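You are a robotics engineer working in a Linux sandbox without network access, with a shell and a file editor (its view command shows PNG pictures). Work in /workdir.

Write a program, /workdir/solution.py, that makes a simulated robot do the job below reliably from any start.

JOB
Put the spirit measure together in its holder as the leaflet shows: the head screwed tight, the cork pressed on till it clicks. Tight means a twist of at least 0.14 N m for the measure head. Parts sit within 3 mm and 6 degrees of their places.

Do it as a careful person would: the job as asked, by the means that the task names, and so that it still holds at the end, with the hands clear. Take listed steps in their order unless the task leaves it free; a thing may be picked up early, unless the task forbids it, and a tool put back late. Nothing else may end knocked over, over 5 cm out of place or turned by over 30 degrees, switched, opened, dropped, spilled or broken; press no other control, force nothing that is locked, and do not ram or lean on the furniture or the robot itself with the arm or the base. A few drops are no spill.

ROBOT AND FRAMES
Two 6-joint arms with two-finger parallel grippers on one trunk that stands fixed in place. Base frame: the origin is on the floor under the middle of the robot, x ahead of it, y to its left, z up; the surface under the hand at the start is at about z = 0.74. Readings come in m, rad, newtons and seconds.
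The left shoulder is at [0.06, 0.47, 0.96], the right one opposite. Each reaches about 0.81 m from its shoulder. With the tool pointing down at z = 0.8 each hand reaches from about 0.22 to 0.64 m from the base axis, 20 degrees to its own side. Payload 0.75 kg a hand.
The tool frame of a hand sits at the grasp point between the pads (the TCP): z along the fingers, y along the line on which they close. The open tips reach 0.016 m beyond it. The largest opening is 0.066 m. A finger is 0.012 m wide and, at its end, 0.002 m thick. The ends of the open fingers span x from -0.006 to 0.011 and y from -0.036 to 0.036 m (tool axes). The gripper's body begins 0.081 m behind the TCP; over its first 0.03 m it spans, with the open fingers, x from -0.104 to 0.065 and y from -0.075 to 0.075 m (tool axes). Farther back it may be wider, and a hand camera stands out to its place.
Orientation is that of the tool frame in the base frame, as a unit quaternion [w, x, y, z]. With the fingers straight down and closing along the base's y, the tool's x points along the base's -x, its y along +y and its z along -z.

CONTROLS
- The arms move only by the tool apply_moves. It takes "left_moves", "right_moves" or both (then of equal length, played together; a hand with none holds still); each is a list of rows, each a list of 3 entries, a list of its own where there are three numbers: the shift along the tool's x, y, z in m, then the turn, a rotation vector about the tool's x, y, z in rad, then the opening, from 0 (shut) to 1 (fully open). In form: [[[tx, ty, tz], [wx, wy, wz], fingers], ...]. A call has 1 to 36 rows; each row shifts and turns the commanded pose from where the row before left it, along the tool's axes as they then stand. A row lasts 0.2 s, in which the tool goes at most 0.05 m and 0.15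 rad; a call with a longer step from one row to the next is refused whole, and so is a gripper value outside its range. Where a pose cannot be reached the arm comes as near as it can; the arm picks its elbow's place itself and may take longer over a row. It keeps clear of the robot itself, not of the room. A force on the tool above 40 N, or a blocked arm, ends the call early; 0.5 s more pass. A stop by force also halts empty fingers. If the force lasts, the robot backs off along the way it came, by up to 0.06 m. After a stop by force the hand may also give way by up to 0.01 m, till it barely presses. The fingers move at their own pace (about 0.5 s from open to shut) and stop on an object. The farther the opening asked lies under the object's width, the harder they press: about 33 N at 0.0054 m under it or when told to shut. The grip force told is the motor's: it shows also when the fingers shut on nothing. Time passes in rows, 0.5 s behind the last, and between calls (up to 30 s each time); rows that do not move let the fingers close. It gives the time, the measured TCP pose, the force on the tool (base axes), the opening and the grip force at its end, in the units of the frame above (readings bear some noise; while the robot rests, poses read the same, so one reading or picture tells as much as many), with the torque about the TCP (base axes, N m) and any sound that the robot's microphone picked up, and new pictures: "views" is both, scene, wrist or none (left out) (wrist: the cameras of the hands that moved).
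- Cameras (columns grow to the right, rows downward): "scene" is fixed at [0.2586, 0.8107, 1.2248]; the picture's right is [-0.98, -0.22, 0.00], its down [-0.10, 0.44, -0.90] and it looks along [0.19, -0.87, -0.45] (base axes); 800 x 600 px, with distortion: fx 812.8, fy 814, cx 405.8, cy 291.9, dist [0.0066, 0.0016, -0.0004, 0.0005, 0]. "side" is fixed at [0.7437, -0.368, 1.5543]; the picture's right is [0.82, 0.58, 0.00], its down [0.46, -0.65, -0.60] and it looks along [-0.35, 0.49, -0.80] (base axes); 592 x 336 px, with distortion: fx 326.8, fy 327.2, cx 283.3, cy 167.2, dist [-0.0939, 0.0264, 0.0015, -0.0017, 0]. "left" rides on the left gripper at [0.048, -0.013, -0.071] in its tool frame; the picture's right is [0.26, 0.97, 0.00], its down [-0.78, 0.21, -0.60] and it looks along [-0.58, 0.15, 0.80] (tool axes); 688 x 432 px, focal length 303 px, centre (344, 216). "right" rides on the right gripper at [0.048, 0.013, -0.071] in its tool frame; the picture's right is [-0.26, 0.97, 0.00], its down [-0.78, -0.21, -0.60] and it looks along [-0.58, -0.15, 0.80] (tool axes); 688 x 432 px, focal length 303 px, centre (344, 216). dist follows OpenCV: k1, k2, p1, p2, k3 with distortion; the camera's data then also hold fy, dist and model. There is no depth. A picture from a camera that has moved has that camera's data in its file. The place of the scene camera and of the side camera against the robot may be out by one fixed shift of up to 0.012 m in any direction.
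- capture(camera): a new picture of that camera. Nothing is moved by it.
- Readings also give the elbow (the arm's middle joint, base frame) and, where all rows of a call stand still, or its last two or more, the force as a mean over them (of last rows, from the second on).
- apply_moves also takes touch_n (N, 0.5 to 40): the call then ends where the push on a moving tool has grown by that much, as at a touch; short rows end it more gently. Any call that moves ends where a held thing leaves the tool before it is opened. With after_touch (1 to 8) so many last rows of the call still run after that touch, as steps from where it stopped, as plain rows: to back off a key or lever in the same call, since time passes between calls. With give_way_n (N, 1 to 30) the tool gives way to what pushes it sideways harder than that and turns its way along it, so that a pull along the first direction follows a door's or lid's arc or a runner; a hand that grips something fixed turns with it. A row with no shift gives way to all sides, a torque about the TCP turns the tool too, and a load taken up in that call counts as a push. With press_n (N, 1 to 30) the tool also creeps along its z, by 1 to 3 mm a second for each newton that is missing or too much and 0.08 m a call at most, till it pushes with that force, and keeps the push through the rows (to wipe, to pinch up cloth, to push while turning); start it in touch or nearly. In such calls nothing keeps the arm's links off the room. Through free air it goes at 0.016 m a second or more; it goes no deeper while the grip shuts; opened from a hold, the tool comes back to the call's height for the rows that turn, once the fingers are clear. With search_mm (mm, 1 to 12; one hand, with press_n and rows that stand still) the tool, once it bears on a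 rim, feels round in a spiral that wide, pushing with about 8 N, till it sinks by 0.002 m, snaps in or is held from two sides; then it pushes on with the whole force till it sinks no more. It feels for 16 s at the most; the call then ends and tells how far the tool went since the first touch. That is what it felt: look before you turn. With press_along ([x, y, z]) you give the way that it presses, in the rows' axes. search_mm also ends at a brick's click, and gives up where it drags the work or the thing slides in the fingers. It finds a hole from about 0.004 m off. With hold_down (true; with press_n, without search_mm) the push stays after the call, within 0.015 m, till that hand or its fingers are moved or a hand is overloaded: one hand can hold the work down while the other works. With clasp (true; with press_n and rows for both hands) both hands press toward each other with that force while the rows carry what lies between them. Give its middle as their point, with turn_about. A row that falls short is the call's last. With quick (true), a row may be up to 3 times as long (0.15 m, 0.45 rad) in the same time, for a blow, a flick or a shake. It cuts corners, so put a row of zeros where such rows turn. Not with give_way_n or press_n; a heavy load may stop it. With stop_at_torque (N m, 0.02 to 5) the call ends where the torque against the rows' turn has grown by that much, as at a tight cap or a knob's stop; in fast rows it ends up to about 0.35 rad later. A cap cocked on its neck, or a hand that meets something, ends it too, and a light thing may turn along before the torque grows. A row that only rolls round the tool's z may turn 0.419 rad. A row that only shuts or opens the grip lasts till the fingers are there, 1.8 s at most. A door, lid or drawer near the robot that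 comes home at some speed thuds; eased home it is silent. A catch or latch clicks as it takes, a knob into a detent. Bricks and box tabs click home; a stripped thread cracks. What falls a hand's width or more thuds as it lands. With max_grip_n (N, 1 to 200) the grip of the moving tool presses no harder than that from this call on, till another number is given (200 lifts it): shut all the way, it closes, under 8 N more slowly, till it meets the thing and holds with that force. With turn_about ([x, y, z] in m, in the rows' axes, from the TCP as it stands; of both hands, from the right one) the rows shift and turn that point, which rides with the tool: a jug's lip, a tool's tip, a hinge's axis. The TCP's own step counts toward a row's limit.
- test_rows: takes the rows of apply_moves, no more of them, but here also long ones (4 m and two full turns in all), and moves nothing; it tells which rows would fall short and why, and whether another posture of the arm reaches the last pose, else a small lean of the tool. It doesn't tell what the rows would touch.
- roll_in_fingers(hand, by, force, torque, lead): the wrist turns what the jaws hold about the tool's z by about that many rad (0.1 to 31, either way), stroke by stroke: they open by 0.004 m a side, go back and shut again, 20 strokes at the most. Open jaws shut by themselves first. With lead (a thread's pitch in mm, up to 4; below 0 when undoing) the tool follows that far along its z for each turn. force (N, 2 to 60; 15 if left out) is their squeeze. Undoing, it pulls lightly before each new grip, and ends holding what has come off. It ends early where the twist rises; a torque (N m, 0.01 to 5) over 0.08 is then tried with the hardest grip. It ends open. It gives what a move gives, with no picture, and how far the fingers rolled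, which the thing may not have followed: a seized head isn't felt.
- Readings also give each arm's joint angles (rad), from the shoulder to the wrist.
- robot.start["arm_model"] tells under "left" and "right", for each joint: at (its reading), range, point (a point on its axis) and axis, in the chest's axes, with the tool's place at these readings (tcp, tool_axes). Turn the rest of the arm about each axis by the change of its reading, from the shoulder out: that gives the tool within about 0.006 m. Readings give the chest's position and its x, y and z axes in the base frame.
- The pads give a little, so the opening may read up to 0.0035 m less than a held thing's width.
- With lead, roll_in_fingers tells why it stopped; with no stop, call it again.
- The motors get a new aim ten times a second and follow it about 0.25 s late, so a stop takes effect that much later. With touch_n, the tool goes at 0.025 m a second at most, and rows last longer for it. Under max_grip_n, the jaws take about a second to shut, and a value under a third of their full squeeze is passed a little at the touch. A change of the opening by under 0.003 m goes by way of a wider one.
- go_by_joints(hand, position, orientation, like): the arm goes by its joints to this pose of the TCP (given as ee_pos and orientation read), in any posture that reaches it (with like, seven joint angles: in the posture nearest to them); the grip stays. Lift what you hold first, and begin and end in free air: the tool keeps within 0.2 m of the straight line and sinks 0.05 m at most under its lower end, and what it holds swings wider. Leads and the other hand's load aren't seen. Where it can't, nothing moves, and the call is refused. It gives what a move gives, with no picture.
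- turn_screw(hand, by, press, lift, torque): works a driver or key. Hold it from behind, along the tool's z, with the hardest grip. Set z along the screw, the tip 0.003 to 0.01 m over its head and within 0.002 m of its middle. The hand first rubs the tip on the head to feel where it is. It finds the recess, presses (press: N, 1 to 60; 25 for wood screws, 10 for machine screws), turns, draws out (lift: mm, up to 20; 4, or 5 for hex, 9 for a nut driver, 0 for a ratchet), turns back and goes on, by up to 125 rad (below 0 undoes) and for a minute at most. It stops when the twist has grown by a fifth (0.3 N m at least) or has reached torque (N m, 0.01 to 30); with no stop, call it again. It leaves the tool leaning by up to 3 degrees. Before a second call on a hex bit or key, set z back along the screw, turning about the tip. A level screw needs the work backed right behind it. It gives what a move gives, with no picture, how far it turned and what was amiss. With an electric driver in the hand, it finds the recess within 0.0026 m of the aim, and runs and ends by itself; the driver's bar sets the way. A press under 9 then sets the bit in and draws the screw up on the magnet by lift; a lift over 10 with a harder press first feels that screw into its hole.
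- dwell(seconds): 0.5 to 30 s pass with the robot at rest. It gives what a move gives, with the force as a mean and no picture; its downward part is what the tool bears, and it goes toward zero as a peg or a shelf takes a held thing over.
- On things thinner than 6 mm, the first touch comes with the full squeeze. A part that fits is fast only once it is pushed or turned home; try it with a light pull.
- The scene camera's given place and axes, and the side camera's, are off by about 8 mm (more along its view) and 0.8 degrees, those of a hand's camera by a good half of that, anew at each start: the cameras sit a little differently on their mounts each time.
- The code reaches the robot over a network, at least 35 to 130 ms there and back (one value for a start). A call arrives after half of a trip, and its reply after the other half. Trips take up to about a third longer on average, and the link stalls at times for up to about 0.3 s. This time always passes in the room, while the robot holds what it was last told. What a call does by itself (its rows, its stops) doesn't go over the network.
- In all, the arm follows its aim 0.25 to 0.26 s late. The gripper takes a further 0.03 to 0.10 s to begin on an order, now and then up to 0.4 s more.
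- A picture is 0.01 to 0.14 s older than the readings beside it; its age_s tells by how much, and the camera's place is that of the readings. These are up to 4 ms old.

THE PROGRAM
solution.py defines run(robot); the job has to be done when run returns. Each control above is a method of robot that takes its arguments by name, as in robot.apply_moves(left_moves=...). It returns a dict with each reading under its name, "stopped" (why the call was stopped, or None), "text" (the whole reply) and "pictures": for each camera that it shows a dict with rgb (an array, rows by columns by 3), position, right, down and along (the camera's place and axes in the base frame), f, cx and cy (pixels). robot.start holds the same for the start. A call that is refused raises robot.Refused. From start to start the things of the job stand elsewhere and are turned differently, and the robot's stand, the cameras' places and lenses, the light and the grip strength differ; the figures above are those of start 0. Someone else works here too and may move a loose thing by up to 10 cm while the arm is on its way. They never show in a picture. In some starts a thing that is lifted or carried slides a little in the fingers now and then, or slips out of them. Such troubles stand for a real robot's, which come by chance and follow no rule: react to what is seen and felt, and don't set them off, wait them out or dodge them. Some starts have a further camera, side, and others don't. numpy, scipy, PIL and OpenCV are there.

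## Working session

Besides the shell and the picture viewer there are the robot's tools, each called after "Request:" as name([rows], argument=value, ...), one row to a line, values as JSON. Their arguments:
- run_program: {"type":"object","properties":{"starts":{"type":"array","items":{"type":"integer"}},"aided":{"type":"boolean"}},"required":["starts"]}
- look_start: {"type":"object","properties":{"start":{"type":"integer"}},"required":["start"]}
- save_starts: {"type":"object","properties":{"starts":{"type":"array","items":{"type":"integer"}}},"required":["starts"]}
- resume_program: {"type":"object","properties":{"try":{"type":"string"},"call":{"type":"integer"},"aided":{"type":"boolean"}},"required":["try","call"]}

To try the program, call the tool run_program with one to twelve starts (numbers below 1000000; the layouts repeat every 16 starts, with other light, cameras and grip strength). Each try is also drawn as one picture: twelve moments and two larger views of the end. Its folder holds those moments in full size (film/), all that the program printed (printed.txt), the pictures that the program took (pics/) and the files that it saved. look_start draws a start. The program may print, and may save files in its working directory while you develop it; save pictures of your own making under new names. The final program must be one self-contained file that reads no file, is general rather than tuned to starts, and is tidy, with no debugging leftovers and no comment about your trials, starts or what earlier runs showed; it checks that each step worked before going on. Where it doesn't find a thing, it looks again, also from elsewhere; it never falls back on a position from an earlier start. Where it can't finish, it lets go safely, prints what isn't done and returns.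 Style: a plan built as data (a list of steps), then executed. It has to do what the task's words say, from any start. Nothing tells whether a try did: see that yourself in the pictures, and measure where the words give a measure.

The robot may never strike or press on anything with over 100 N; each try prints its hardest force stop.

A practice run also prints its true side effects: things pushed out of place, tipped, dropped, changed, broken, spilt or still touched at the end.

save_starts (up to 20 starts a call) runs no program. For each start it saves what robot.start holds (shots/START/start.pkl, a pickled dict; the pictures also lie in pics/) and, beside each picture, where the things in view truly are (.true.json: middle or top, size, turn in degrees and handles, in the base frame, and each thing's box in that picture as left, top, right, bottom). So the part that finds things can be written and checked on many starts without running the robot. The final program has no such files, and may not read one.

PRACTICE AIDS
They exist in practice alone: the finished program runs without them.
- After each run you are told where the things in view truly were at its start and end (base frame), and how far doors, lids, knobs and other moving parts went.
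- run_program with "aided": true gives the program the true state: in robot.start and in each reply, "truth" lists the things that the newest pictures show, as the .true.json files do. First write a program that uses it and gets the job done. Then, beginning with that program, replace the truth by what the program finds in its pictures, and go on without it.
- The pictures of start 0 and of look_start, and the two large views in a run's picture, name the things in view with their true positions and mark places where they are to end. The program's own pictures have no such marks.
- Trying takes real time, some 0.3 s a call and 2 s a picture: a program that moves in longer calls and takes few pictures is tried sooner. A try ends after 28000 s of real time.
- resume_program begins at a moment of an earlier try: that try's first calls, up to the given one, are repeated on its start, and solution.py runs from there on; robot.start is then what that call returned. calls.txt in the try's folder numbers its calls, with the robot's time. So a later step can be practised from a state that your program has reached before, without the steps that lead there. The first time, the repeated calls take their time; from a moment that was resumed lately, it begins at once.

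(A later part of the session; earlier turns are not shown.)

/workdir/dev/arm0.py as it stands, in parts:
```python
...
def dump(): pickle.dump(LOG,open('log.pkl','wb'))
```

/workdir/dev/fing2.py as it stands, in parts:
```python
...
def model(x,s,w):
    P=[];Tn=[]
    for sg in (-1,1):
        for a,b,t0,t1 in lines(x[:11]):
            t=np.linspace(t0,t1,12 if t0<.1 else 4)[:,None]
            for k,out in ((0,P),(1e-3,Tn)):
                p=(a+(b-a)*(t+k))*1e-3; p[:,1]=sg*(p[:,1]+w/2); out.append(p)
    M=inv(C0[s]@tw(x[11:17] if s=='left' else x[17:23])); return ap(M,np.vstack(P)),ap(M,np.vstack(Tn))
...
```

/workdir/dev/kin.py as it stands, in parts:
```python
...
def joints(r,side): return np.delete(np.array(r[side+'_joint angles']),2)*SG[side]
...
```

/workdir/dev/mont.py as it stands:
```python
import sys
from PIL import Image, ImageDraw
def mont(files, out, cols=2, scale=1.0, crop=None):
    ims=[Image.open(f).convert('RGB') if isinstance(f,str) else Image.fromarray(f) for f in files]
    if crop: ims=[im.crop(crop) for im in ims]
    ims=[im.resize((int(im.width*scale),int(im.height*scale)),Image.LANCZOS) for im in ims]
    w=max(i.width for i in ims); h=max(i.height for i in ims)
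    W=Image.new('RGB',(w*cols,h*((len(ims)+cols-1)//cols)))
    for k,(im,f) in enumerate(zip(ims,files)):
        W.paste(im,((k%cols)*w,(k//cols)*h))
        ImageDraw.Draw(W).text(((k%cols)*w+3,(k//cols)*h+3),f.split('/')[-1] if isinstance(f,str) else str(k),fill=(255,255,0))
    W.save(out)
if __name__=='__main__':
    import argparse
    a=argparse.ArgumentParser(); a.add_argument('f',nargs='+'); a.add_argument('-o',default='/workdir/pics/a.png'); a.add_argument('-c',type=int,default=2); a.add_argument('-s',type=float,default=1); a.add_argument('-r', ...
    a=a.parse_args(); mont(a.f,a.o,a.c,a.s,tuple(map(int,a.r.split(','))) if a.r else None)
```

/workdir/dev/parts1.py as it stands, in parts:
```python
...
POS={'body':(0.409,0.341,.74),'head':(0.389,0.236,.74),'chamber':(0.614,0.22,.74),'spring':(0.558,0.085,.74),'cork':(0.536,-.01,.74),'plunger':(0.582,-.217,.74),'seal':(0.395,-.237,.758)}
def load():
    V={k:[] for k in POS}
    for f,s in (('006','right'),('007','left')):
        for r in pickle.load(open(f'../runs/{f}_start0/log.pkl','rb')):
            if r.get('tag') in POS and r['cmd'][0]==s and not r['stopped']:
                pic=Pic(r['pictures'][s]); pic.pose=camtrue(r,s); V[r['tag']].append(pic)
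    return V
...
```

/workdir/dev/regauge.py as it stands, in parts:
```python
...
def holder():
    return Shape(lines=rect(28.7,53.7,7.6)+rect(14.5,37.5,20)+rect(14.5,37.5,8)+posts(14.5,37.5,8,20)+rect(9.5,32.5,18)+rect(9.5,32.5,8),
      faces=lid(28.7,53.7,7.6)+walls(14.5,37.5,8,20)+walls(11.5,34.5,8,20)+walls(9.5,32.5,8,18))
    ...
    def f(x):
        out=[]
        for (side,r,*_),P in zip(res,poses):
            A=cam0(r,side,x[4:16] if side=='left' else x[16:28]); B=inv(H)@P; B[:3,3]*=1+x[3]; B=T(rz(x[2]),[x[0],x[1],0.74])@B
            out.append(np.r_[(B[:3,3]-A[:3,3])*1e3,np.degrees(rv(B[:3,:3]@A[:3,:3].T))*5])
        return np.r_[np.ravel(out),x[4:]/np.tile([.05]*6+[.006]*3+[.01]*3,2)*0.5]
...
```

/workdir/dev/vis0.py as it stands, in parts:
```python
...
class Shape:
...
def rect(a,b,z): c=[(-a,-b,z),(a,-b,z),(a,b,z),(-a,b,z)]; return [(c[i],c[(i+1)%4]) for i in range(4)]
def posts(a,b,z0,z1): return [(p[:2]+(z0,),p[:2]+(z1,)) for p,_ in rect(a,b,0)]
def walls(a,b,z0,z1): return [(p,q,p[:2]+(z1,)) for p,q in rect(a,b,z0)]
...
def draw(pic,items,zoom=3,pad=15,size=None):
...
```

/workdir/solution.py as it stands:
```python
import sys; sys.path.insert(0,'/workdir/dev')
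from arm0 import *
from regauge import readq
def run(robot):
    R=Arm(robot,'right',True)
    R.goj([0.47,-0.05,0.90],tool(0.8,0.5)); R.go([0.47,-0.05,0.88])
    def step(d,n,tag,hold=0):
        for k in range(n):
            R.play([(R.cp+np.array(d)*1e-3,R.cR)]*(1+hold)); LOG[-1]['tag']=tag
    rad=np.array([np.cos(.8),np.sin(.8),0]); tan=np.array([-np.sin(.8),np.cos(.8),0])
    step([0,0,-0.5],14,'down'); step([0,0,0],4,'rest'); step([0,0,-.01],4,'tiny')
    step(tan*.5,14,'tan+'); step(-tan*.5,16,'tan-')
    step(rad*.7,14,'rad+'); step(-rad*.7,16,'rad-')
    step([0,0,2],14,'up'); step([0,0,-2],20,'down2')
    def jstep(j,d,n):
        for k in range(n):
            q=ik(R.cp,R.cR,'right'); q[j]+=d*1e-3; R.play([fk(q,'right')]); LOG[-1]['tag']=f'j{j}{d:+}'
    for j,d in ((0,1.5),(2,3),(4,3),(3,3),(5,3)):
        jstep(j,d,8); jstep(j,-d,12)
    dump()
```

View /workdir/pics/a.png

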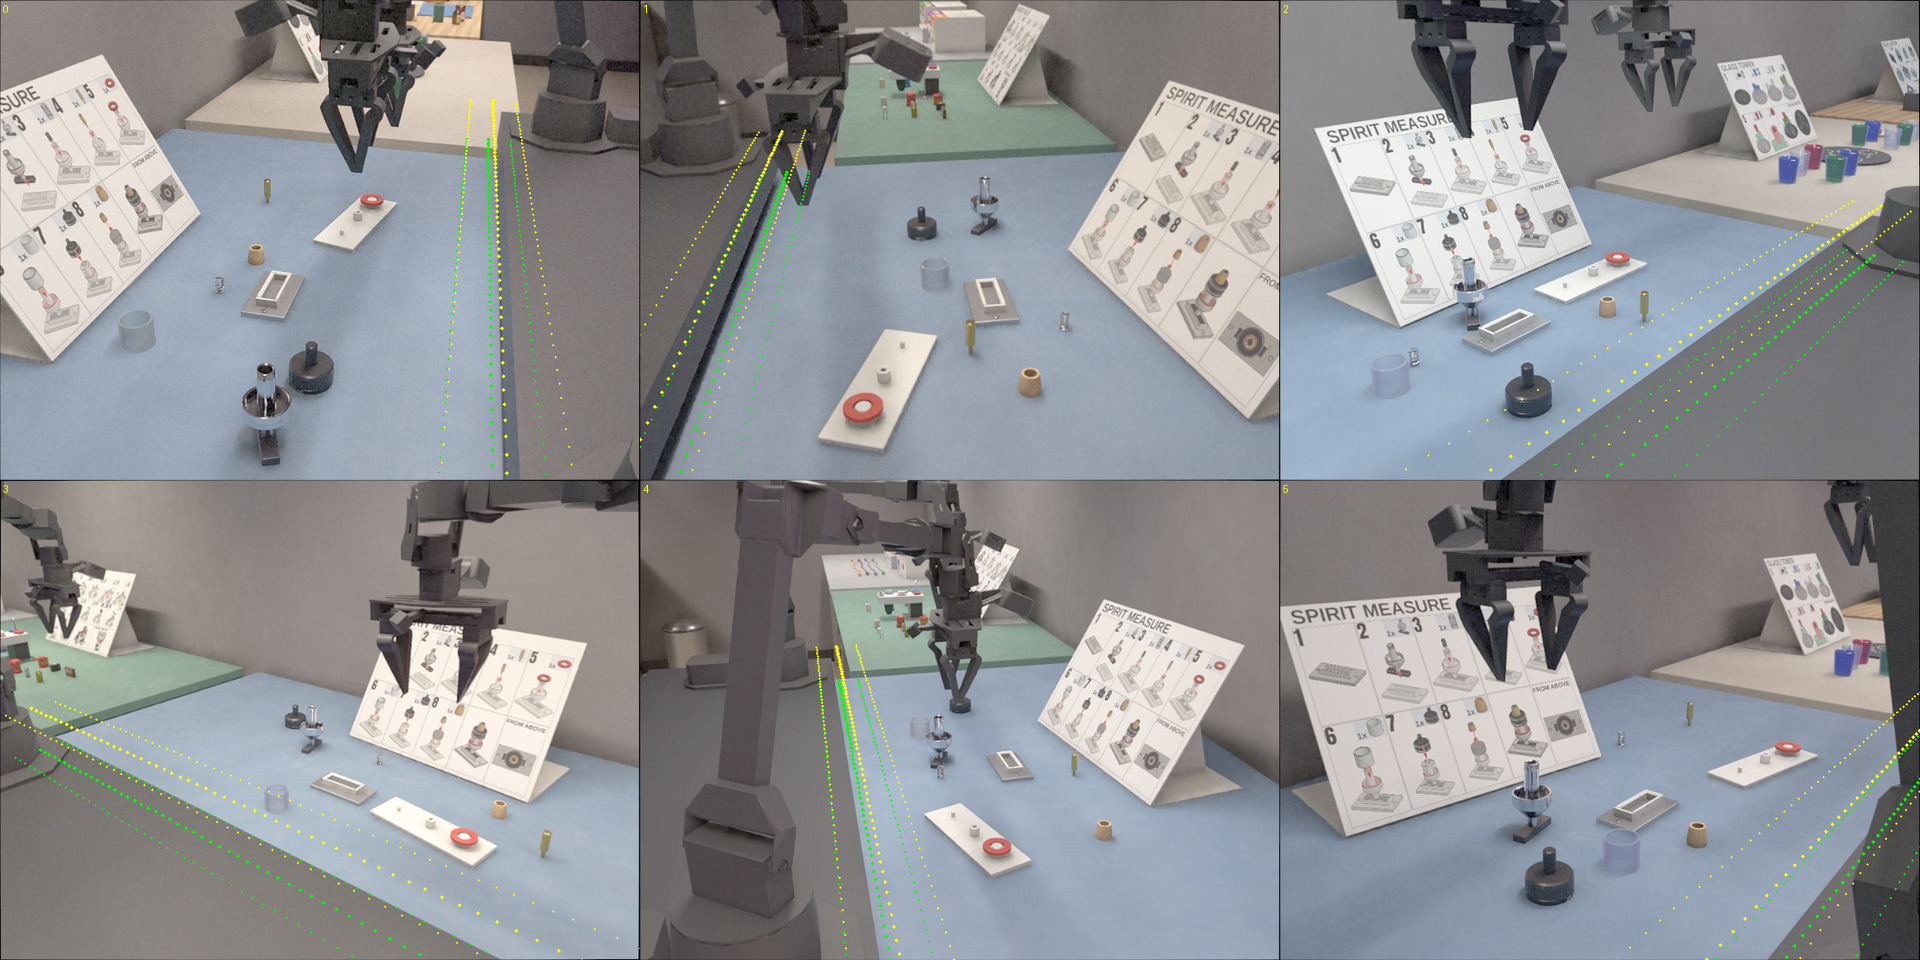

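```bash
df -h /workdir | tail -1; du -sh /workdir/runs/*; ls /workdir/runs/006_start0/pics | head; head -5 /workdir/runs/006_start0/calls.txt | cut -c1-300; cd /workdir/dev; cat > parts2.py <<'E'
from parts1 import *
V=load()
def shape(n,g):
    if n=='head':
        r,h,r2,h2,rs,H,c=g; pr=[(0,0),(r,0),(r,h),(r2,h2),(rs,h2),(rs,H-c),(rs-c,H),(0,H)]
        return Shape(pr,[(r,0),(r,h),(r2,h2),(rs-c,H),(rs,H-c)],[(r,0,r,h),(rs,h2,rs,H-c)])
    if n=='cork':
        r,h,r2,H,b=g; return Shape([(b,0),(r,0),(r,h),(r2,H),(b,H),(b,0)],[(r,0),(r2,H),(b,H)],[(r,0,r,h),(r,h,r2,H)])
    if n=='plunger':
        r,h,R,h2,H=g; return Shape([(0,0),(r,0),(r,h),(R,h2),(R,H),(0,H)],[(r,0),(R,h2),(R,H)],[(r,0,r,h),(R,h2,R,H)])
    if n=='seal':
        r,b,H=g; return Shape([(b,0),(r,0),(r,H),(b,H),(b,0)],[(r,0),(r,H),(b,H)],[(r,0,r,H)])
    if n=='chamber':
        r,b,H=g; return Shape([],[(r,0),(r,H),(b,H)],[(r,0,r,H)])
    if n=='body':
        r,h0,h1,b,t,H,tb=g; return Shape([(0,10),(6,10),(6,24),(r,h0),(r,h1),(b,h1),(b,46),(t,46),(t,H),(tb,H),(tb,50)],[(r,h0),(r,h1),(b,h1),(t,H),(tb,H)],[(r,h0,r,h1),(t,46,t,H)],lines=rect(32,9,10)+rect(32,9,0)+posts(32,9,0,10),faces=lid(32,9,10)+walls(32,9,0,10))
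    if n=='spring':
        r,b,H=g; return Shape([],[(r,0),(r,H)],[(r,0,r,H)])
G={'head':[25,25,23,27,6.8,51,1.2],'cork':[12.5,9,10,24,7.2],'plunger':[2.6,12,5.8,14,46],'seal':[21,10.3,5],'chamber':[21,18,36],'body':[24,40,56,21.7,9,94,7],'spring':[5.6,4.4,22]}
ims=[]; OUT={}
for n in G:
    sh=shape(n,G[n]); H=T(rz(np.radians(-67)),POS[n]); x=np.zeros(6)
    x,C,q=fit(x,[.005]*3+[.002,.002,.1],lambda x:[(p,sh,inv(p.pose)@H@tw(x),()) for p in V[n]],[12,8,5,3,2,2]); H=H@tw(x); OUT[n]=H
    print(n,H[:3,3],np.degrees(rv(H[:3,:3])),np.round(q,2))
    for p in V[n][:4]:
        y,_,_=fit(np.zeros(6),[.001]*3+[.005,.005,.01],lambda x:[(p,sh,inv(p.pose)@H@tw(x),())],[3,2,2])
        ims.append(draw(p,[(sh,inv(p.pose)@H@tw(y),())],size=320))
pickle.dump(OUT,open('pos0.pkl','wb'))
mont(ims,'../pics/a.png',6)
E
python parts2.py
```

```text
/dev/vda        252G  1.8G   80G   3% /
1.6M	/workdir/runs/002_start14
25M	/workdir/runs/003_start0
85M	/workdir/runs/004_start0
5.0M	/workdir/runs/005_start0
56M	/workdir/runs/006_start0
33M	/workdir/runs/007_start0
5.8M	/workdir/runs/008_start0
000_left.json
000_left.png
000_right.json
000_right.png
000_scene.json
000_scene.png
000_side.json
000_side.png
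004_left.json
004_left.png
1 2.8 s apply_moves
2 5.0 s apply_moves
3 6.7 s apply_moves
4 8.5 s apply_moves
5 10.4 s apply_moves
head [0.3924 0.2344 0.7393] [  0.0082   0.0849 -67.002 ] [0.45 0.59 0.57 0.46]
cork [ 0.5375 -0.0121  0.7396] [ -0.0717   0.0847 -66.9943] [0.92 0.44 0.95 0.36]
plunger [ 0.5835 -0.2202  0.7389] [  0.0079  -0.0195 -67.0019] [0.73 0.65]
seal [ 0.3965 -0.2387  0.7601] [ -0.1514   0.1223 -66.9566] [0.55 0.32 0.39]
chamber [0.6173 0.2173 0.7376] [ -0.1198   0.0351 -66.9753] [0.26 0.54 0.48 0.5  0.62]
body [0.4137 0.3388 0.7393] [ -0.0124  -0.1118 -66.7292] [0.66 0.57 0.45 0.42 0.52 0.47 0.37 0.5 ]
spring [0.5599 0.0827 0.7391] [ -0.0188   0.0144 -67.0007] [0.65 0.42 0.43 0.47]
```

View /workdir/pics/a.png

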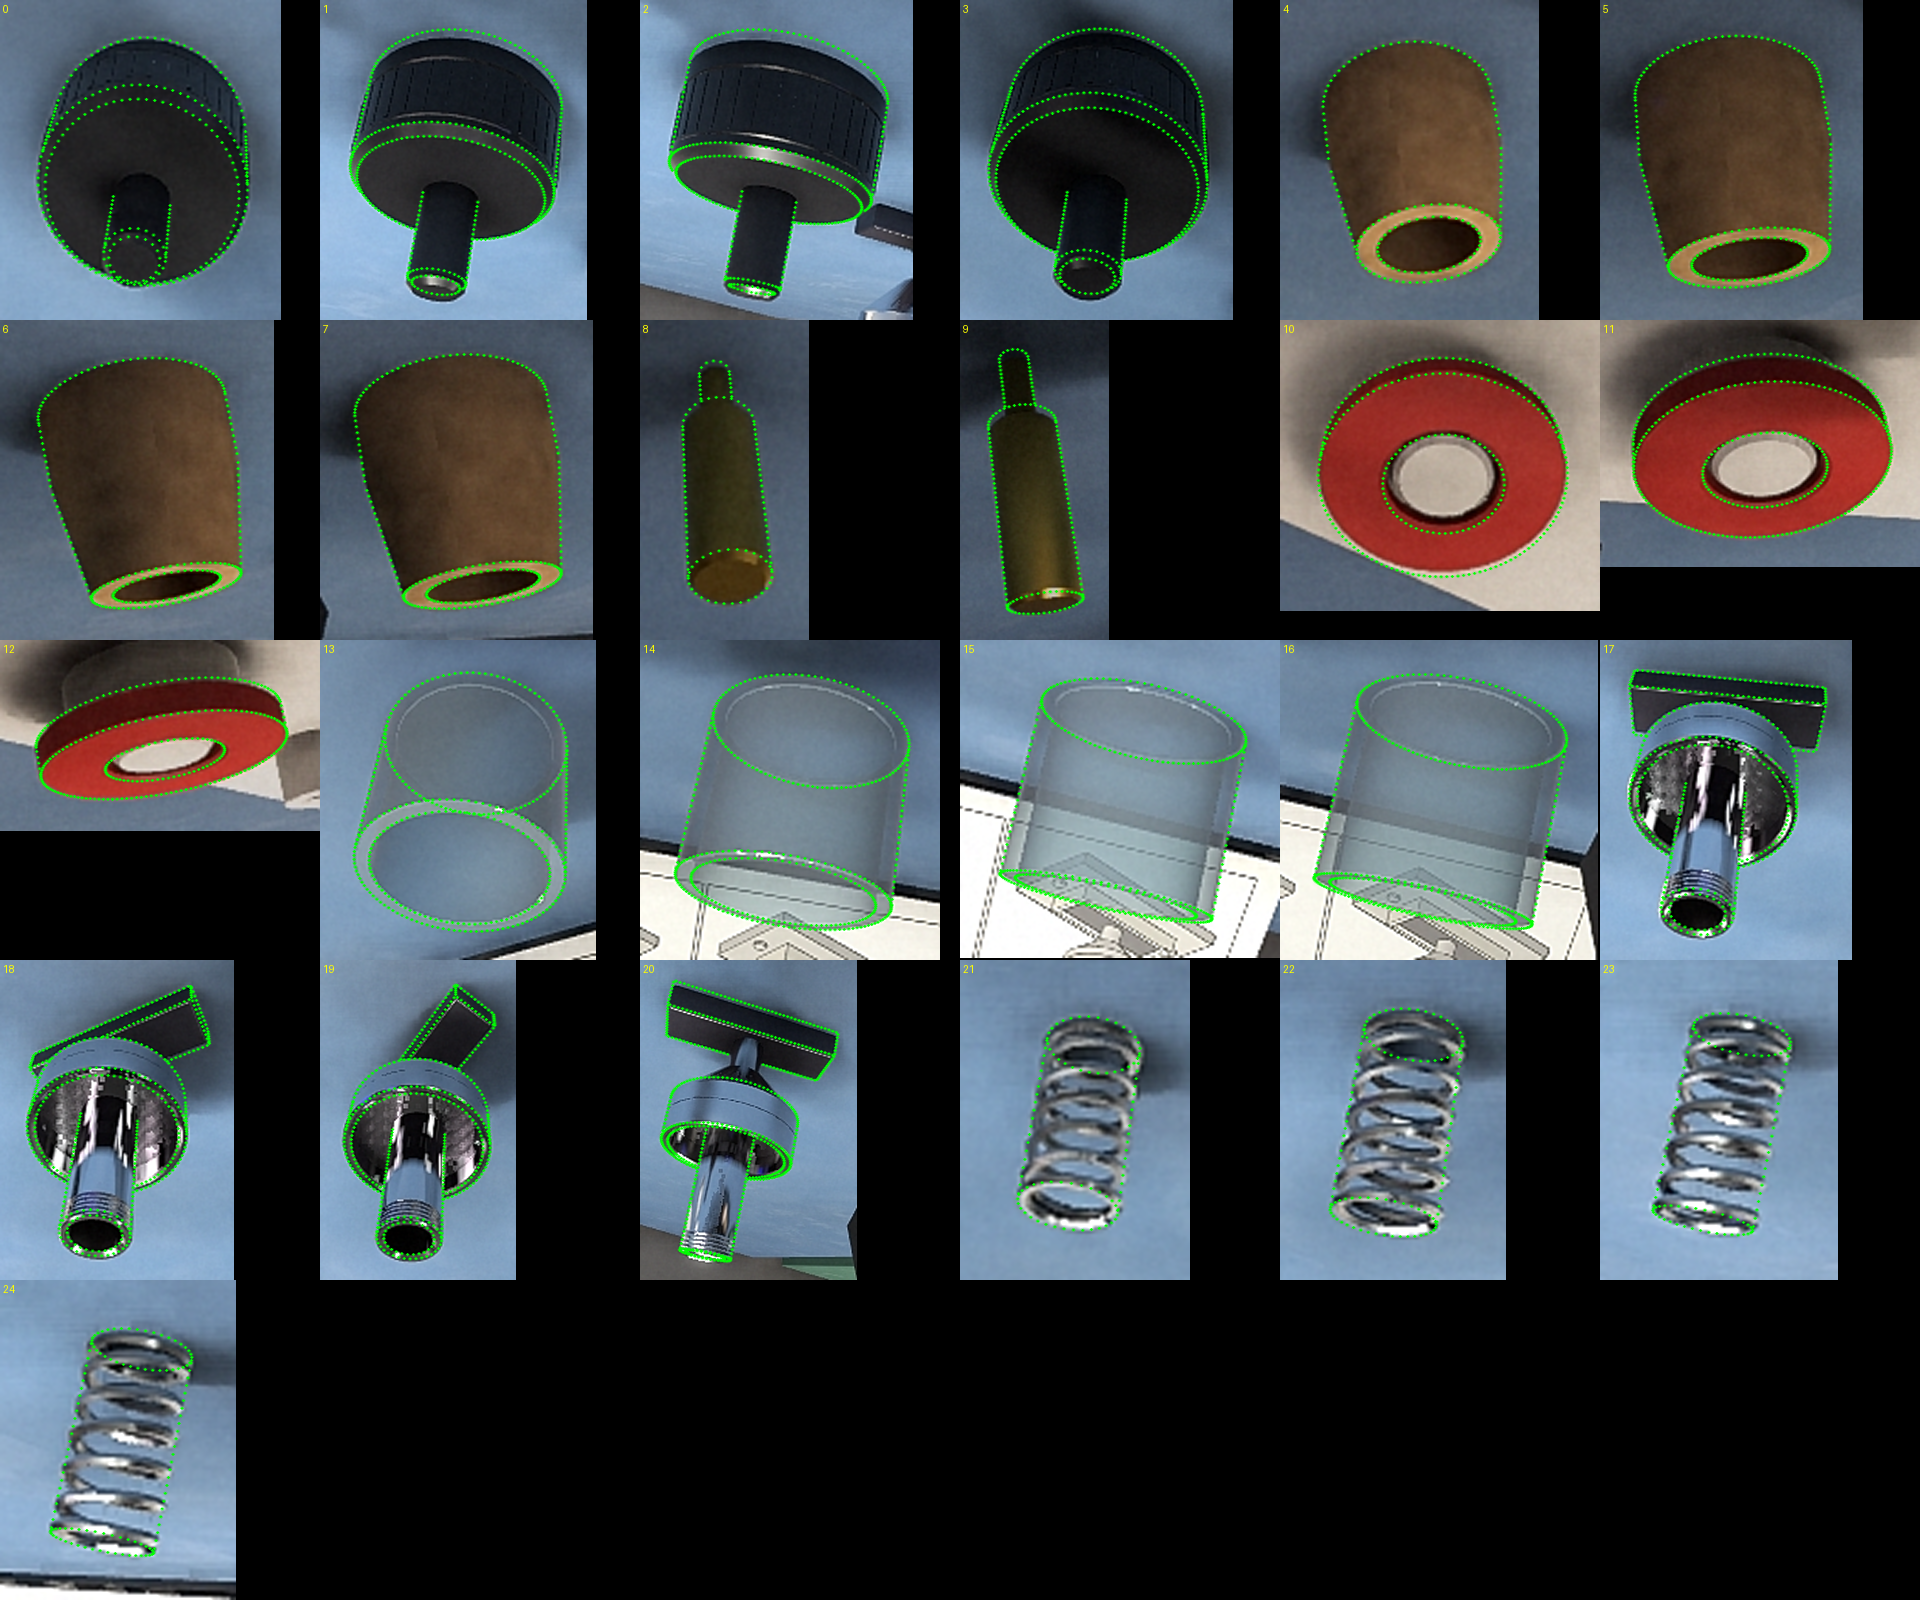

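```bash
mkdir -p /workdir/src; cd /workdir/src; cat > 00_head.py <<'E'
"""Assemble the spirit measure in its holder.

The arms first calibrate themselves on the holder, which is screwed to the table.
Every part is found, gripped, lined up and checked by fitting its outline to pictures.
Lengths are in metres, except in the tables of shapes, which are in millimetres.
"""
import itertools
from dataclasses import dataclass, field

import cv2
import numpy as np

MM = 1e-3
TABLE = 0.74
SIDES = ("left", "right")
UP = np.array([0.0, 0.0, 1.0])


class Trouble(Exception):
    """A step did not work out."""
E
cat > 10_geometry.py <<'E'
# ---------------------------------------------------------------- geometry

def pose(rotation=None, position=(0, 0, 0)):
    out = np.eye(4)
    out[:3, 3] = position
    if rotation is not None:
        out[:3, :3] = rotation
    return out


def shifted(frame, by):
    return pose(frame[:3, :3], frame[:3, 3] + by)


def inverse(frame):
    return pose(frame[:3, :3].T, -frame[:3, :3].T @ frame[:3, 3])


def apply(frame, points):
    return points @ frame[:3, :3].T + frame[:3, 3]


def rotation(vector):
    return cv2.Rodrigues(np.array(vector, float))[0]


def rotation_vector(matrix):
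    axis = np.array([matrix[2, 1] - matrix[1, 2], matrix[0, 2] - matrix[2, 0], matrix[1, 0] - matrix[0, 1]]) / 2
    sine, cosine = norm(axis), (np.trace(matrix) - 1) / 2
    if sine < 1e-6:
        return axis if cosine > 0 else cv2.Rodrigues(matrix)[0].ravel()
    return axis * np.arctan2(sine, cosine) / sine


def twist(x):
    """The pose given by a shift x[:3] and a rotation vector x[3:6]."""
    return pose(rotation(x[3:6]), x[:3])


def between(a, b, share):
    turn = rotation(share * rotation_vector(a[:3, :3].T @ b[:3, :3]))
    return pose(a[:3, :3] @ turn, a[:3, 3] + share * (b[:3, 3] - a[:3, 3]))


def apart(a, b):
    """The distance and the angle between two poses."""
    return norm(a[:3, 3] - b[:3, 3]), norm(rotation_vector(a[:3, :3].T @ b[:3, :3]))


def about_y(angle):
    c, s = np.cos(angle), np.sin(angle)
    return np.array([[c, 0, s], [0, 1, 0], [-s, 0, c]])


def about_z(angle):
    c, s = np.cos(angle), np.sin(angle)
    return np.array([[c, -s, 0], [s, c, 0], [0, 0, 1]])


def pointing(heading, tilt):
    """The tool's orientation with level jaws, tilted from straight down toward a heading."""
    return about_z(heading) @ about_y(np.pi - tilt)


def norm(vector):
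    return float(np.linalg.norm(vector))


def unit(vectors):
    return vectors / (np.linalg.norm(vectors, axis=-1, keepdims=True) + 1e-12)


def wrap(angle, period=2 * np.pi):
    return (angle + period / 2) % period - period / 2


def bearing(vector):
    return float(np.arctan2(vector[1], vector[0]))
E
cat > 20_arm.py <<'E'
# ---------------------------------------------------------------- the arms

UPPER_ARM = np.array([0.05955, 0.0, 0.3])
FOREARM = 0.3
HAND = 0.1997
OPENING = 0.066
LOWEST = np.array([-2.0, -1.2, 0.62, -2.3, 0.3, -2.8])
HIGHEST = np.array([2.0, 1.14, 2.7, 2.3, 2.05, 2.8])
BACKLASH = np.array([2.0, 16.0, 6.5, 2.0, 3.0, 1.5]) * 1e-3
DROOP = np.array([0.0, -8.0, 0.0, 0.0, 0.0, 0.0]) * 1e-3


def links(q):
    """The elbow, the wrist and the tool's pose, from the shoulder, at the joint angles q."""
    upper = about_z(q[0]) @ about_y(q[1])
    fore = upper @ about_y(q[2])
    hand = fore @ about_z(q[3]) @ about_y(q[4]) @ about_z(q[5])
    elbow = upper @ UPPER_ARM
    wrist = elbow + fore[:, 2] * FOREARM
    return elbow, wrist, pose(hand, wrist + hand[:, 2] * HAND)


def forward(q):
    return links(q)[2]


def backward(tool):
    """The joint angles for a tool pose given from the shoulder; out of reach the elbow is straight."""
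    wrist = tool[:3, 3] - tool[:3, 2] * HAND
    upper, crook = norm(UPPER_ARM), np.arctan2(UPPER_ARM[0], UPPER_ARM[2])
    bend = np.arccos(np.clip((wrist @ wrist - upper ** 2 - FOREARM ** 2) / (2 * upper * FOREARM), -1, 1))
    lean = np.arctan2(norm(wrist[:2]), wrist[2]) - np.arctan2(FOREARM * np.sin(bend), upper + FOREARM * np.cos(bend))
    hand = (about_z(bearing(wrist)) @ about_y(lean + bend)).T @ tool[:3, :3]
    return np.array([bearing(wrist), lean - crook, bend + crook, bearing(hand[:, 2]),
                     np.arccos(np.clip(hand[2, 2], -1, 1)), np.arctan2(hand[2, 1], -hand[2, 0])])


def leeway(q):
    """How far, in radians, the joints are inside their comfortable range."""
    return float(min((q - LOWEST).min(), (HIGHEST - q).min()))


class Arm:
    """One arm: where its hand truly is, and moves that make up for the friction in its joints.

    `errors` holds the joints' offsets, the misplacement of the arm's foot and that of its camera.
    """

    def __init__(self, robot, side):
        self.robot, self.side = robot, side
        self.shoulder = np.add(robot.start["chest position"], robot.start["arm_model"][side]["point"][1])
        self.errors = np.zeros(18)
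        self.read(robot.start)
        self.aim = self.reading.copy()
        self.bias = DROOP.copy()
        self.jaws = min(self.width, OPENING)
        self.mount = inverse(shifted(self.reading, self.shoulder)) @ camera_pose(robot.start["pictures"][side])

    def read(self, reply):
        self.reply = reply
        angles = np.delete(reply[self.side + "_joint angles"], 2) * ([-1, 1, 1, -1, 1, -1] if self.side == "left" else 1)
        self.reading = pose(forward(angles)[:3, :3], reply[self.side + "_ee_pos"] - self.shoulder)
        self.q = backward(self.reading)
        self.width = reply[self.side + "_grip_width"]

    def tool_at(self, q, errors=None):
        errors = self.errors if errors is None else errors
        return shifted(twist(errors[6:12]) @ forward(q + errors[:6]), self.shoulder)

    def camera_in_tool(self, errors=None):
        return self.mount @ twist((self.errors if errors is None else errors)[12:])

    def joints_for(self, tool):
        return backward(inverse(twist(self.errors[6:12])) @ shifted(tool, -self.shoulder)) - self.errors[:6]

    @property
    def tool(self):
        return self.tool_at(self.q)

    def send(self, aims, jaws=None, free=True, **options):
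        """Play commanded poses. In free air, what the joints then did refines their model."""
        self.jaws = self.jaws if jaws is None else float(np.clip(jaws, 0, OPENING))
        rows, before = [], self.q
        for aim in aims:
            start = self.aim
            distance, angle = apart(start, aim)
            count = int(max(distance / 0.045, angle / 0.14)) + 1
            for k in range(1, count + 1):
                step = inverse(self.aim) @ between(start, aim, k / count)
                turn = rotation_vector(step[:3, :3]) * (angle > 1e-7)
                rows.append([step[:3, 3].tolist(), turn.tolist(), self.jaws / OPENING])
                self.aim = self.aim @ step
        for k in range(0, len(rows), 36):
            self.read(self.robot.apply_moves(**{self.side + "_moves": rows[k:k + 36]}, **options))
            if self.reply["stopped"] or "out of reach" in self.reply["text"]:
                self.aim, self.bias = self.reading.copy(), DROOP.copy()
                return False
        if free:
            lead, moved = backward(self.aim) - self.q, self.q - before
            self.bias = np.clip(self.bias, lead - BACKLASH, lead + BACKLASH)
            steady = (np.abs(moved) > 0.004) & (np.sign(moved) == np.sign(lead - self.bias))
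            self.bias[steady] = (lead - np.sign(moved) * BACKLASH)[steady]
            self.bias = np.clip(self.bias, DROOP - 0.025, DROOP + 0.025)
        return True

    def follow(self, path, **options):
        """Go through joint angles, leading each joint by its friction."""
        aims, q, lead = [], self.q, backward(self.aim) - self.q
        for goal in path:
            lead = np.where(np.abs(goal - q) > 5e-4, self.bias + np.sign(goal - q) * BACKLASH, lead)
            aims.append(forward(goal + lead))
            q = goal
        return self.send(aims + aims[-1:], **options)

    def slide(self, goal, point=(0, 0, 0), step=0.006, beyond=0.0, **options):
        """Take a point of the tool straight to a goal, without turning the hand.

        `beyond` then pushes that much further down, against whatever is in the way.
        """
        point = np.asarray(point, float)
        start, aim, q, aims = apply(self.tool, point), self.aim, self.q, []
        count = int(norm(goal - start) / step) + 1
        for k in range(1, count + 1):
            for _ in range(30):
                free = backward(aim) - self.bias
                rest = np.clip(q, free - BACKLASH, free + BACKLASH)
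                miss = start + (goal - start) * k / count - apply(self.tool_at(rest), point)
                if norm(miss) < 0.1 * MM:
                    break
                aim = shifted(aim, 0.8 * miss)
            aims.append(aim)
            q = rest
        pushes = int(np.ceil(beyond / step))
        aims += [shifted(aim, -UP * beyond * (k + 1) / pushes) for k in range(pushes)]
        return self.send(aims + aims[-1:], **options)

    def settle(self, goal, point=(0, 0, 0), across=0.3 * MM, height=1.0 * MM):
        """Bring a point of the tool to rest at a goal in free air."""
        for _ in range(8):
            here = apply(self.tool, np.asarray(point, float))
            miss = goal - here
            if norm(miss[:2]) < across and abs(miss[2]) < height:
                return True
            if not self.slide(goal - UP * miss[2] * (abs(miss[2]) < height), point):
                return False
        return False

    def grip(self, jaws, force=200):
        self.send([self.aim] * 3, jaws=jaws, free=False, max_grip_n=force)
E
cd ../dev; cat > rec.py <<'E'
"""dev only: record every call of a try, replay it offline"""
import pickle, copy, os, time, numpy as np, cv2
class Recorder:
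    def __init__(s, robot):
        s.robot=robot; s.Refused=robot.Refused; s.f=open('rec.pkl','wb'); s.n=0; s.start=robot.start; s.put('start',{},robot.start)
    def put(s,name,kw,r):
        if isinstance(r,dict):
            r=dict(r)
            if 'pictures' in r: r['pictures']={k:dict(p,rgb=cv2.imencode('.png',p['rgb'],[cv2.IMWRITE_PNG_COMPRESSION,1])[1]) for k,p in r['pictures'].items()}
        pickle.dump((name,kw,r),s.f); s.f.flush()
    def note(s,tag,**kw): s.put('note',kw,tag)
    def __getattr__(s,name):
        def call(**kw):
            s.n+=1
            try: r=getattr(s.robot,name)(**kw)
            except s.Refused as e: s.put(name,kw,'REFUSED '+str(e)); raise
            s.put(name,kw,r); return r
        return call
def unpack(r):
    if isinstance(r,dict) and 'pictures' in r:
        r=dict(r); r['pictures']={k:dict(p,rgb=cv2.imdecode(p['rgb'],1)) for k,p in r['pictures'].items()}
    return r
def load(run):
    import glob
    d=run if os.path.isdir(str(run)) else sorted(glob.glob(f'/workdir/runs/{int(run):03d}_*'))[0]
    out=[]
    with open(d+'/rec.pkl','rb') as f:
        while True:
            try: out.append(pickle.load(f))
            except (EOFError,pickle.UnpicklingError): return out
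class End(BaseException): pass
class Replay:
    class Refused(Exception): pass
    def __init__(s,run,stop=None):
        s.log=[e for e in load(run) if e[0]!='note']; s.start=unpack(s.log[0][2]); s.n=0; s.stop=stop or len(s.log)
    def note(s,*a,**k): pass
    def __getattr__(s,name):
        def call(**kw):
            s.n+=1
            if s.n>=min(s.stop,len(s.log)): raise End('end of record')
            n,k,r=s.log[s.n]
            if n!=name or k.keys()!=kw.keys() or k.get('camera')!=kw.get('camera'): raise End(f'diverged at {s.n}: {n} {list(k)} / {name} {list(kw)}')
            if isinstance(r,str): raise s.Refused(r)
            return unpack(r)
        return call
E
cat > /workdir/build.py <<'E'
import glob,sys
parts=[open(f).read().strip('\n') for f in sorted(glob.glob('/workdir/src/*.py'))]
text='\n\n\n'.join(parts)+'\n'
open('/workdir/dev/lib.py','w').write(text)
if len(sys.argv)>1:
    if sys.argv[1]!='final': text+='\n\n'+open(sys.argv[1]).read()
    open('/workdir/solution.py','w').write(text)
print(len(text.split('\n')),'lines')
E
cat > ../src/30_vision.py <<'E'
def camera_pose(shot):
    left, _, right = np.linalg.svd(np.array([shot["right"], shot["down"], shot["along"]]).T)
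    return pose(left @ right, shot["position"])
E
cat > exp1.py <<'E'
import sys,pickle; sys.path.insert(0,'/workdir/dev')
import rec
np.set_printoptions(precision=4,suppress=True,linewidth=200)
CAL=pickle.load(open('/workdir/dev/cal0.pkl','rb')); POS=pickle.load(open('/workdir/dev/pos0.pkl','rb')); MOUNT=pickle.load(open('/workdir/dev/mount0.pkl','rb'))
HOLD=pose(about_z(CAL['H'][2]),[CAL['H'][0],CAL['H'][1],.74])
class X:
    def __init__(s,robot):
        s.robot=rec.Recorder(robot); s.L,s.R=[Arm(s.robot,k) for k in SIDES]
        for a in (s.L,s.R):
            y=CAL[a.side]; a.errors=np.r_[y[:6],y[18:24],np.zeros(6)]; a.mount=CAL['Mt'][a.side]@twist(y[6:12])
    def say(s,a,tag):
        r=a.reply; odd=[l for l in r['text'].split('\n') if not l.startswith(('left_','right_','chest','time','stops so','hardest','left joints','right joints'))]
        print(s.robot.n,tag,a.side,'t',r['time'],a.tool[:3,3],'w',a.width,r[a.side+'_grip_force'],'F',r[a.side+'_contact_force'],r[a.side+'_moment'],'lead',np.round((a.aim-a.reading)[:3,3]*1e3,1),r['stopped'],odd,flush=True)
    def go(s,a,T,**kw):
        q=a.joints_for(T)
        if leeway(q)<-0.1: print('LEEWAY',q)
        d,an=apart(T,a.tool); n=int(max(d/.03,an/.11,abs(q-a.q).max()/.11))+1
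        if not a.follow([a.q+(q-a.q)*k/n for k in range(1,n+1)],**kw): s.say(a,'STOP')
    def up(s,a,z=0.93): a.slide(np.r_[a.tool[:2,3],z],step=.015)
    def snap(s,tag,cams=('left','right')):
        for c in cams:
            r=s.robot.capture(camera=c)
            if c in SIDES:
                a=s.L if c=='left' else s.R
                s.robot.note(tag,cam=c,pose=a.tool@a.camera_in_tool(),tools={b.side:b.tool for b in (s.L,s.R)},widths={b.side:b.width for b in (s.L,s.R)})
    def watch(s,a,target,heading,tilt,dist,lift=.12):
        R=pointing(heading,tilt); C=a.camera_in_tool(); ray=C[:3,:3]@unit(np.array([0,-lift*2,1]))
        s.go(a,pose(R,target-R@(C[:3,3]+ray*dist)),jaws=OPENING)
    def home(s,a): sg=1 if a.side=='left' else -1; s.go(a,pose(pointing(-sg*.3,.2),[.33,sg*.36,1.0]))
    def pick(s,a,name,P,z,heading,tilt,deep,force=200,jaws=OPENING):
        R=pointing(heading,tilt); pt=np.array([3e-3,0,deep]); c=P[:3,3]+UP*z; T=pose(R,c-R@pt)
        s.go(a,shifted(T,UP*(0.93-T[2,3])),jaws=jaws); s.go(a,shifted(T,UP*.045)); a.settle(c+UP*.03,pt); a.slide(c,pt); ok=a.settle(c,pt); s.say(a,f'at {name} {ok}')
        s.snap('pre '+name,[a.side]); a.grip(0,force); s.say(a,'gripped'); s.snap('grip '+name,[a.side])
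        return inverse(a.tool)@P
    def over(s,a,held,goal,heading,tilt):
        R=pointing(heading,tilt); T=pose(R,goal-R@held[:3,3]); s.go(a,shifted(T,UP*max(.03,0.93-T[2,3]))); s.go(a,shifted(T,UP*.012)); ok=a.settle(goal,held[:3,3]); s.say(a,f'over {ok}')
    def down(s,a,held,goal,steps,tag):
        for dz in steps:
            a.slide(goal+UP*dz*MM,held[:3,3],step=.002,free=False); s.say(a,f'{tag} {dz} miss {np.round((apply(a.tool,held[:3,3])-goal)*1e3,1)}')
def run(robot):
    x=X(robot); L,R=x.L,x.R; H=HOLD[:3,3]; B=H+UP*.008
    x.go(L,pose(pointing(-.3,0),[.38,.2,.95])); tgt=np.array([.38,.2,1.01])
    for h,t,d in ((.7,.9,.25),(1.3,.9,.25),(.2,.8,.3)): x.watch(R,tgt,h,t,d); x.snap('gripper',['right'])
    x.snap('gripper',['scene','side'])
    x.home(R); x.watch(R,H+UP*.04,.95,.6,.19)
    P=POS['body']; yaw=bearing(P[:3,0]); turn=wrap(bearing(HOLD[:3,1])-yaw,np.pi); print('turn',turn)
    held=x.pick(L,'body',P,.078,-.35,.45,.004); x.up(L); x.snap('held body',['left'])
    x.over(L,held,B+UP*.017,-.35+turn,.45); x.snap('over body'); x.down(L,held,B,(10,5,0,-2),'body'); x.snap('in body'); L.grip(OPENING); x.snap('free body'); x.up(L)
    x.watch(R,H+UP*.10,.95,.6,.17)
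    held=x.pick(L,'spring',POS['spring'],.016,-.75,.5,.010); x.up(L); x.snap('held spring',['left'])
    x.over(L,held,B+UP*.098,-.75,.5); x.snap('over spring'); x.down(L,held,B+UP*.094,(0,-3,-6),'spring'); x.snap('in spring'); L.grip(.03); x.say(L,'open'); L.grip(OPENING); x.snap('free spring'); x.up(L)
    x.watch(L,H+UP*.10,-.75,.05,.10); x.snap('top spring',['left']); x.watch(L,H+UP*.11,-.75,.6,.17); x.up(R)
    held=x.pick(R,'plunger',POS['plunger'],.038,.5,.6,.008); x.up(R); x.snap('held plunger',['right'])
    x.over(R,held,B+UP*.098,.92,.6); x.snap('over plunger'); x.down(R,held,B+UP*.094,(-5,-12,-18,-24),'plunger'); x.snap('in plunger'); R.grip(.03); x.say(R,'open'); R.grip(OPENING); x.snap('free plunger'); x.up(R)
    held=x.pick(R,'seal',POS['seal'],.0025,.6,.6,.011,force=4); x.up(R); x.snap('held seal',['right'])
    x.over(R,held,B+UP*.100,.92,.6); x.snap('over seal'); x.down(R,held,B+UP*.094,(-3,-10,-20,-30),'seal'); x.snap('in seal'); R.grip(.056); x.say(R,'open'); R.grip(OPENING); x.snap('free seal'); x.up(R)
    x.watch(R,H+UP*.09,.95,.6,.19)
    held=x.pick(L,'chamber',POS['chamber'],.026,-.45,.5,.006,force=10); x.up(L,.95); x.snap('held chamber',['left'])
    x.over(L,held,B+UP*.100,-.75,.5); x.snap('over chamber'); x.down(L,held,B,(80,62),'chamber'); x.snap('over chamber2'); x.down(L,held,B,(56,52,48),'chamber'); x.snap('in chamber'); L.grip(OPENING); x.snap('free chamber'); x.up(L)
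    held=x.pick(L,'head',POS['head'],.016,-.6,.3,.006,force=12); x.up(L,.95); x.snap('held head',['left'])
    x.over(L,held,B+UP*.105,-.75,.3); x.snap('over head'); x.down(L,held,B,(95,90,86,82,78),'head'); x.snap('in head'); L.grip(OPENING); x.snap('free head'); x.up(L)
    x.snap('end',['left','right','scene'])
E
cd ..; python build.py dev/exp1.py
```

```text
321 lines
```

Request:
run_program(starts=[0])

```text
start 0: the simulator could not run this start; take another
```

```bash
cd /workdir/runs; ls; ls -la 009*; cat 009*/printed.txt
```

```text
002_start14
003_start0
004_start0
005_start0
006_start0
007_start0
008_start0
009_start0
total 2804
drwxr-xr-x  4 agent agent    4096 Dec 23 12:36 .
drwxr-xr-x 10 agent agent    4096 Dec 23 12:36 ..
drwxr-xr-x  2 agent agent    4096 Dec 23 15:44 .link
drwxr-xr-x  2 agent agent    4096 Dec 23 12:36 pics
-rw-r--r--  1 agent agent     437 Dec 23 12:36 printed.txt
-rw-r--r--  1 agent agent 2834381 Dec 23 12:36 rec.pkl
-rw-r--r--  1 agent agent   15080 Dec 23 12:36 solution.py
LEEWAY [ 1.6207  0.9643  0.2081 -0.8523  1.7374  1.2153]
solution.py:38: RuntimeWarning: overflow encountered in matmul
  return pose(frame[:3, :3].T, -frame[:3, :3].T @ frame[:3, 3])
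solution.py:191: RuntimeWarning: overflow encountered in matmul
  step = inverse(self.aim) @ between(start, aim, k / count)
solution.py:191: RuntimeWarning: invalid value encountered in matmul
  step = inverse(self.aim) @ between(start, aim, k / count)
```

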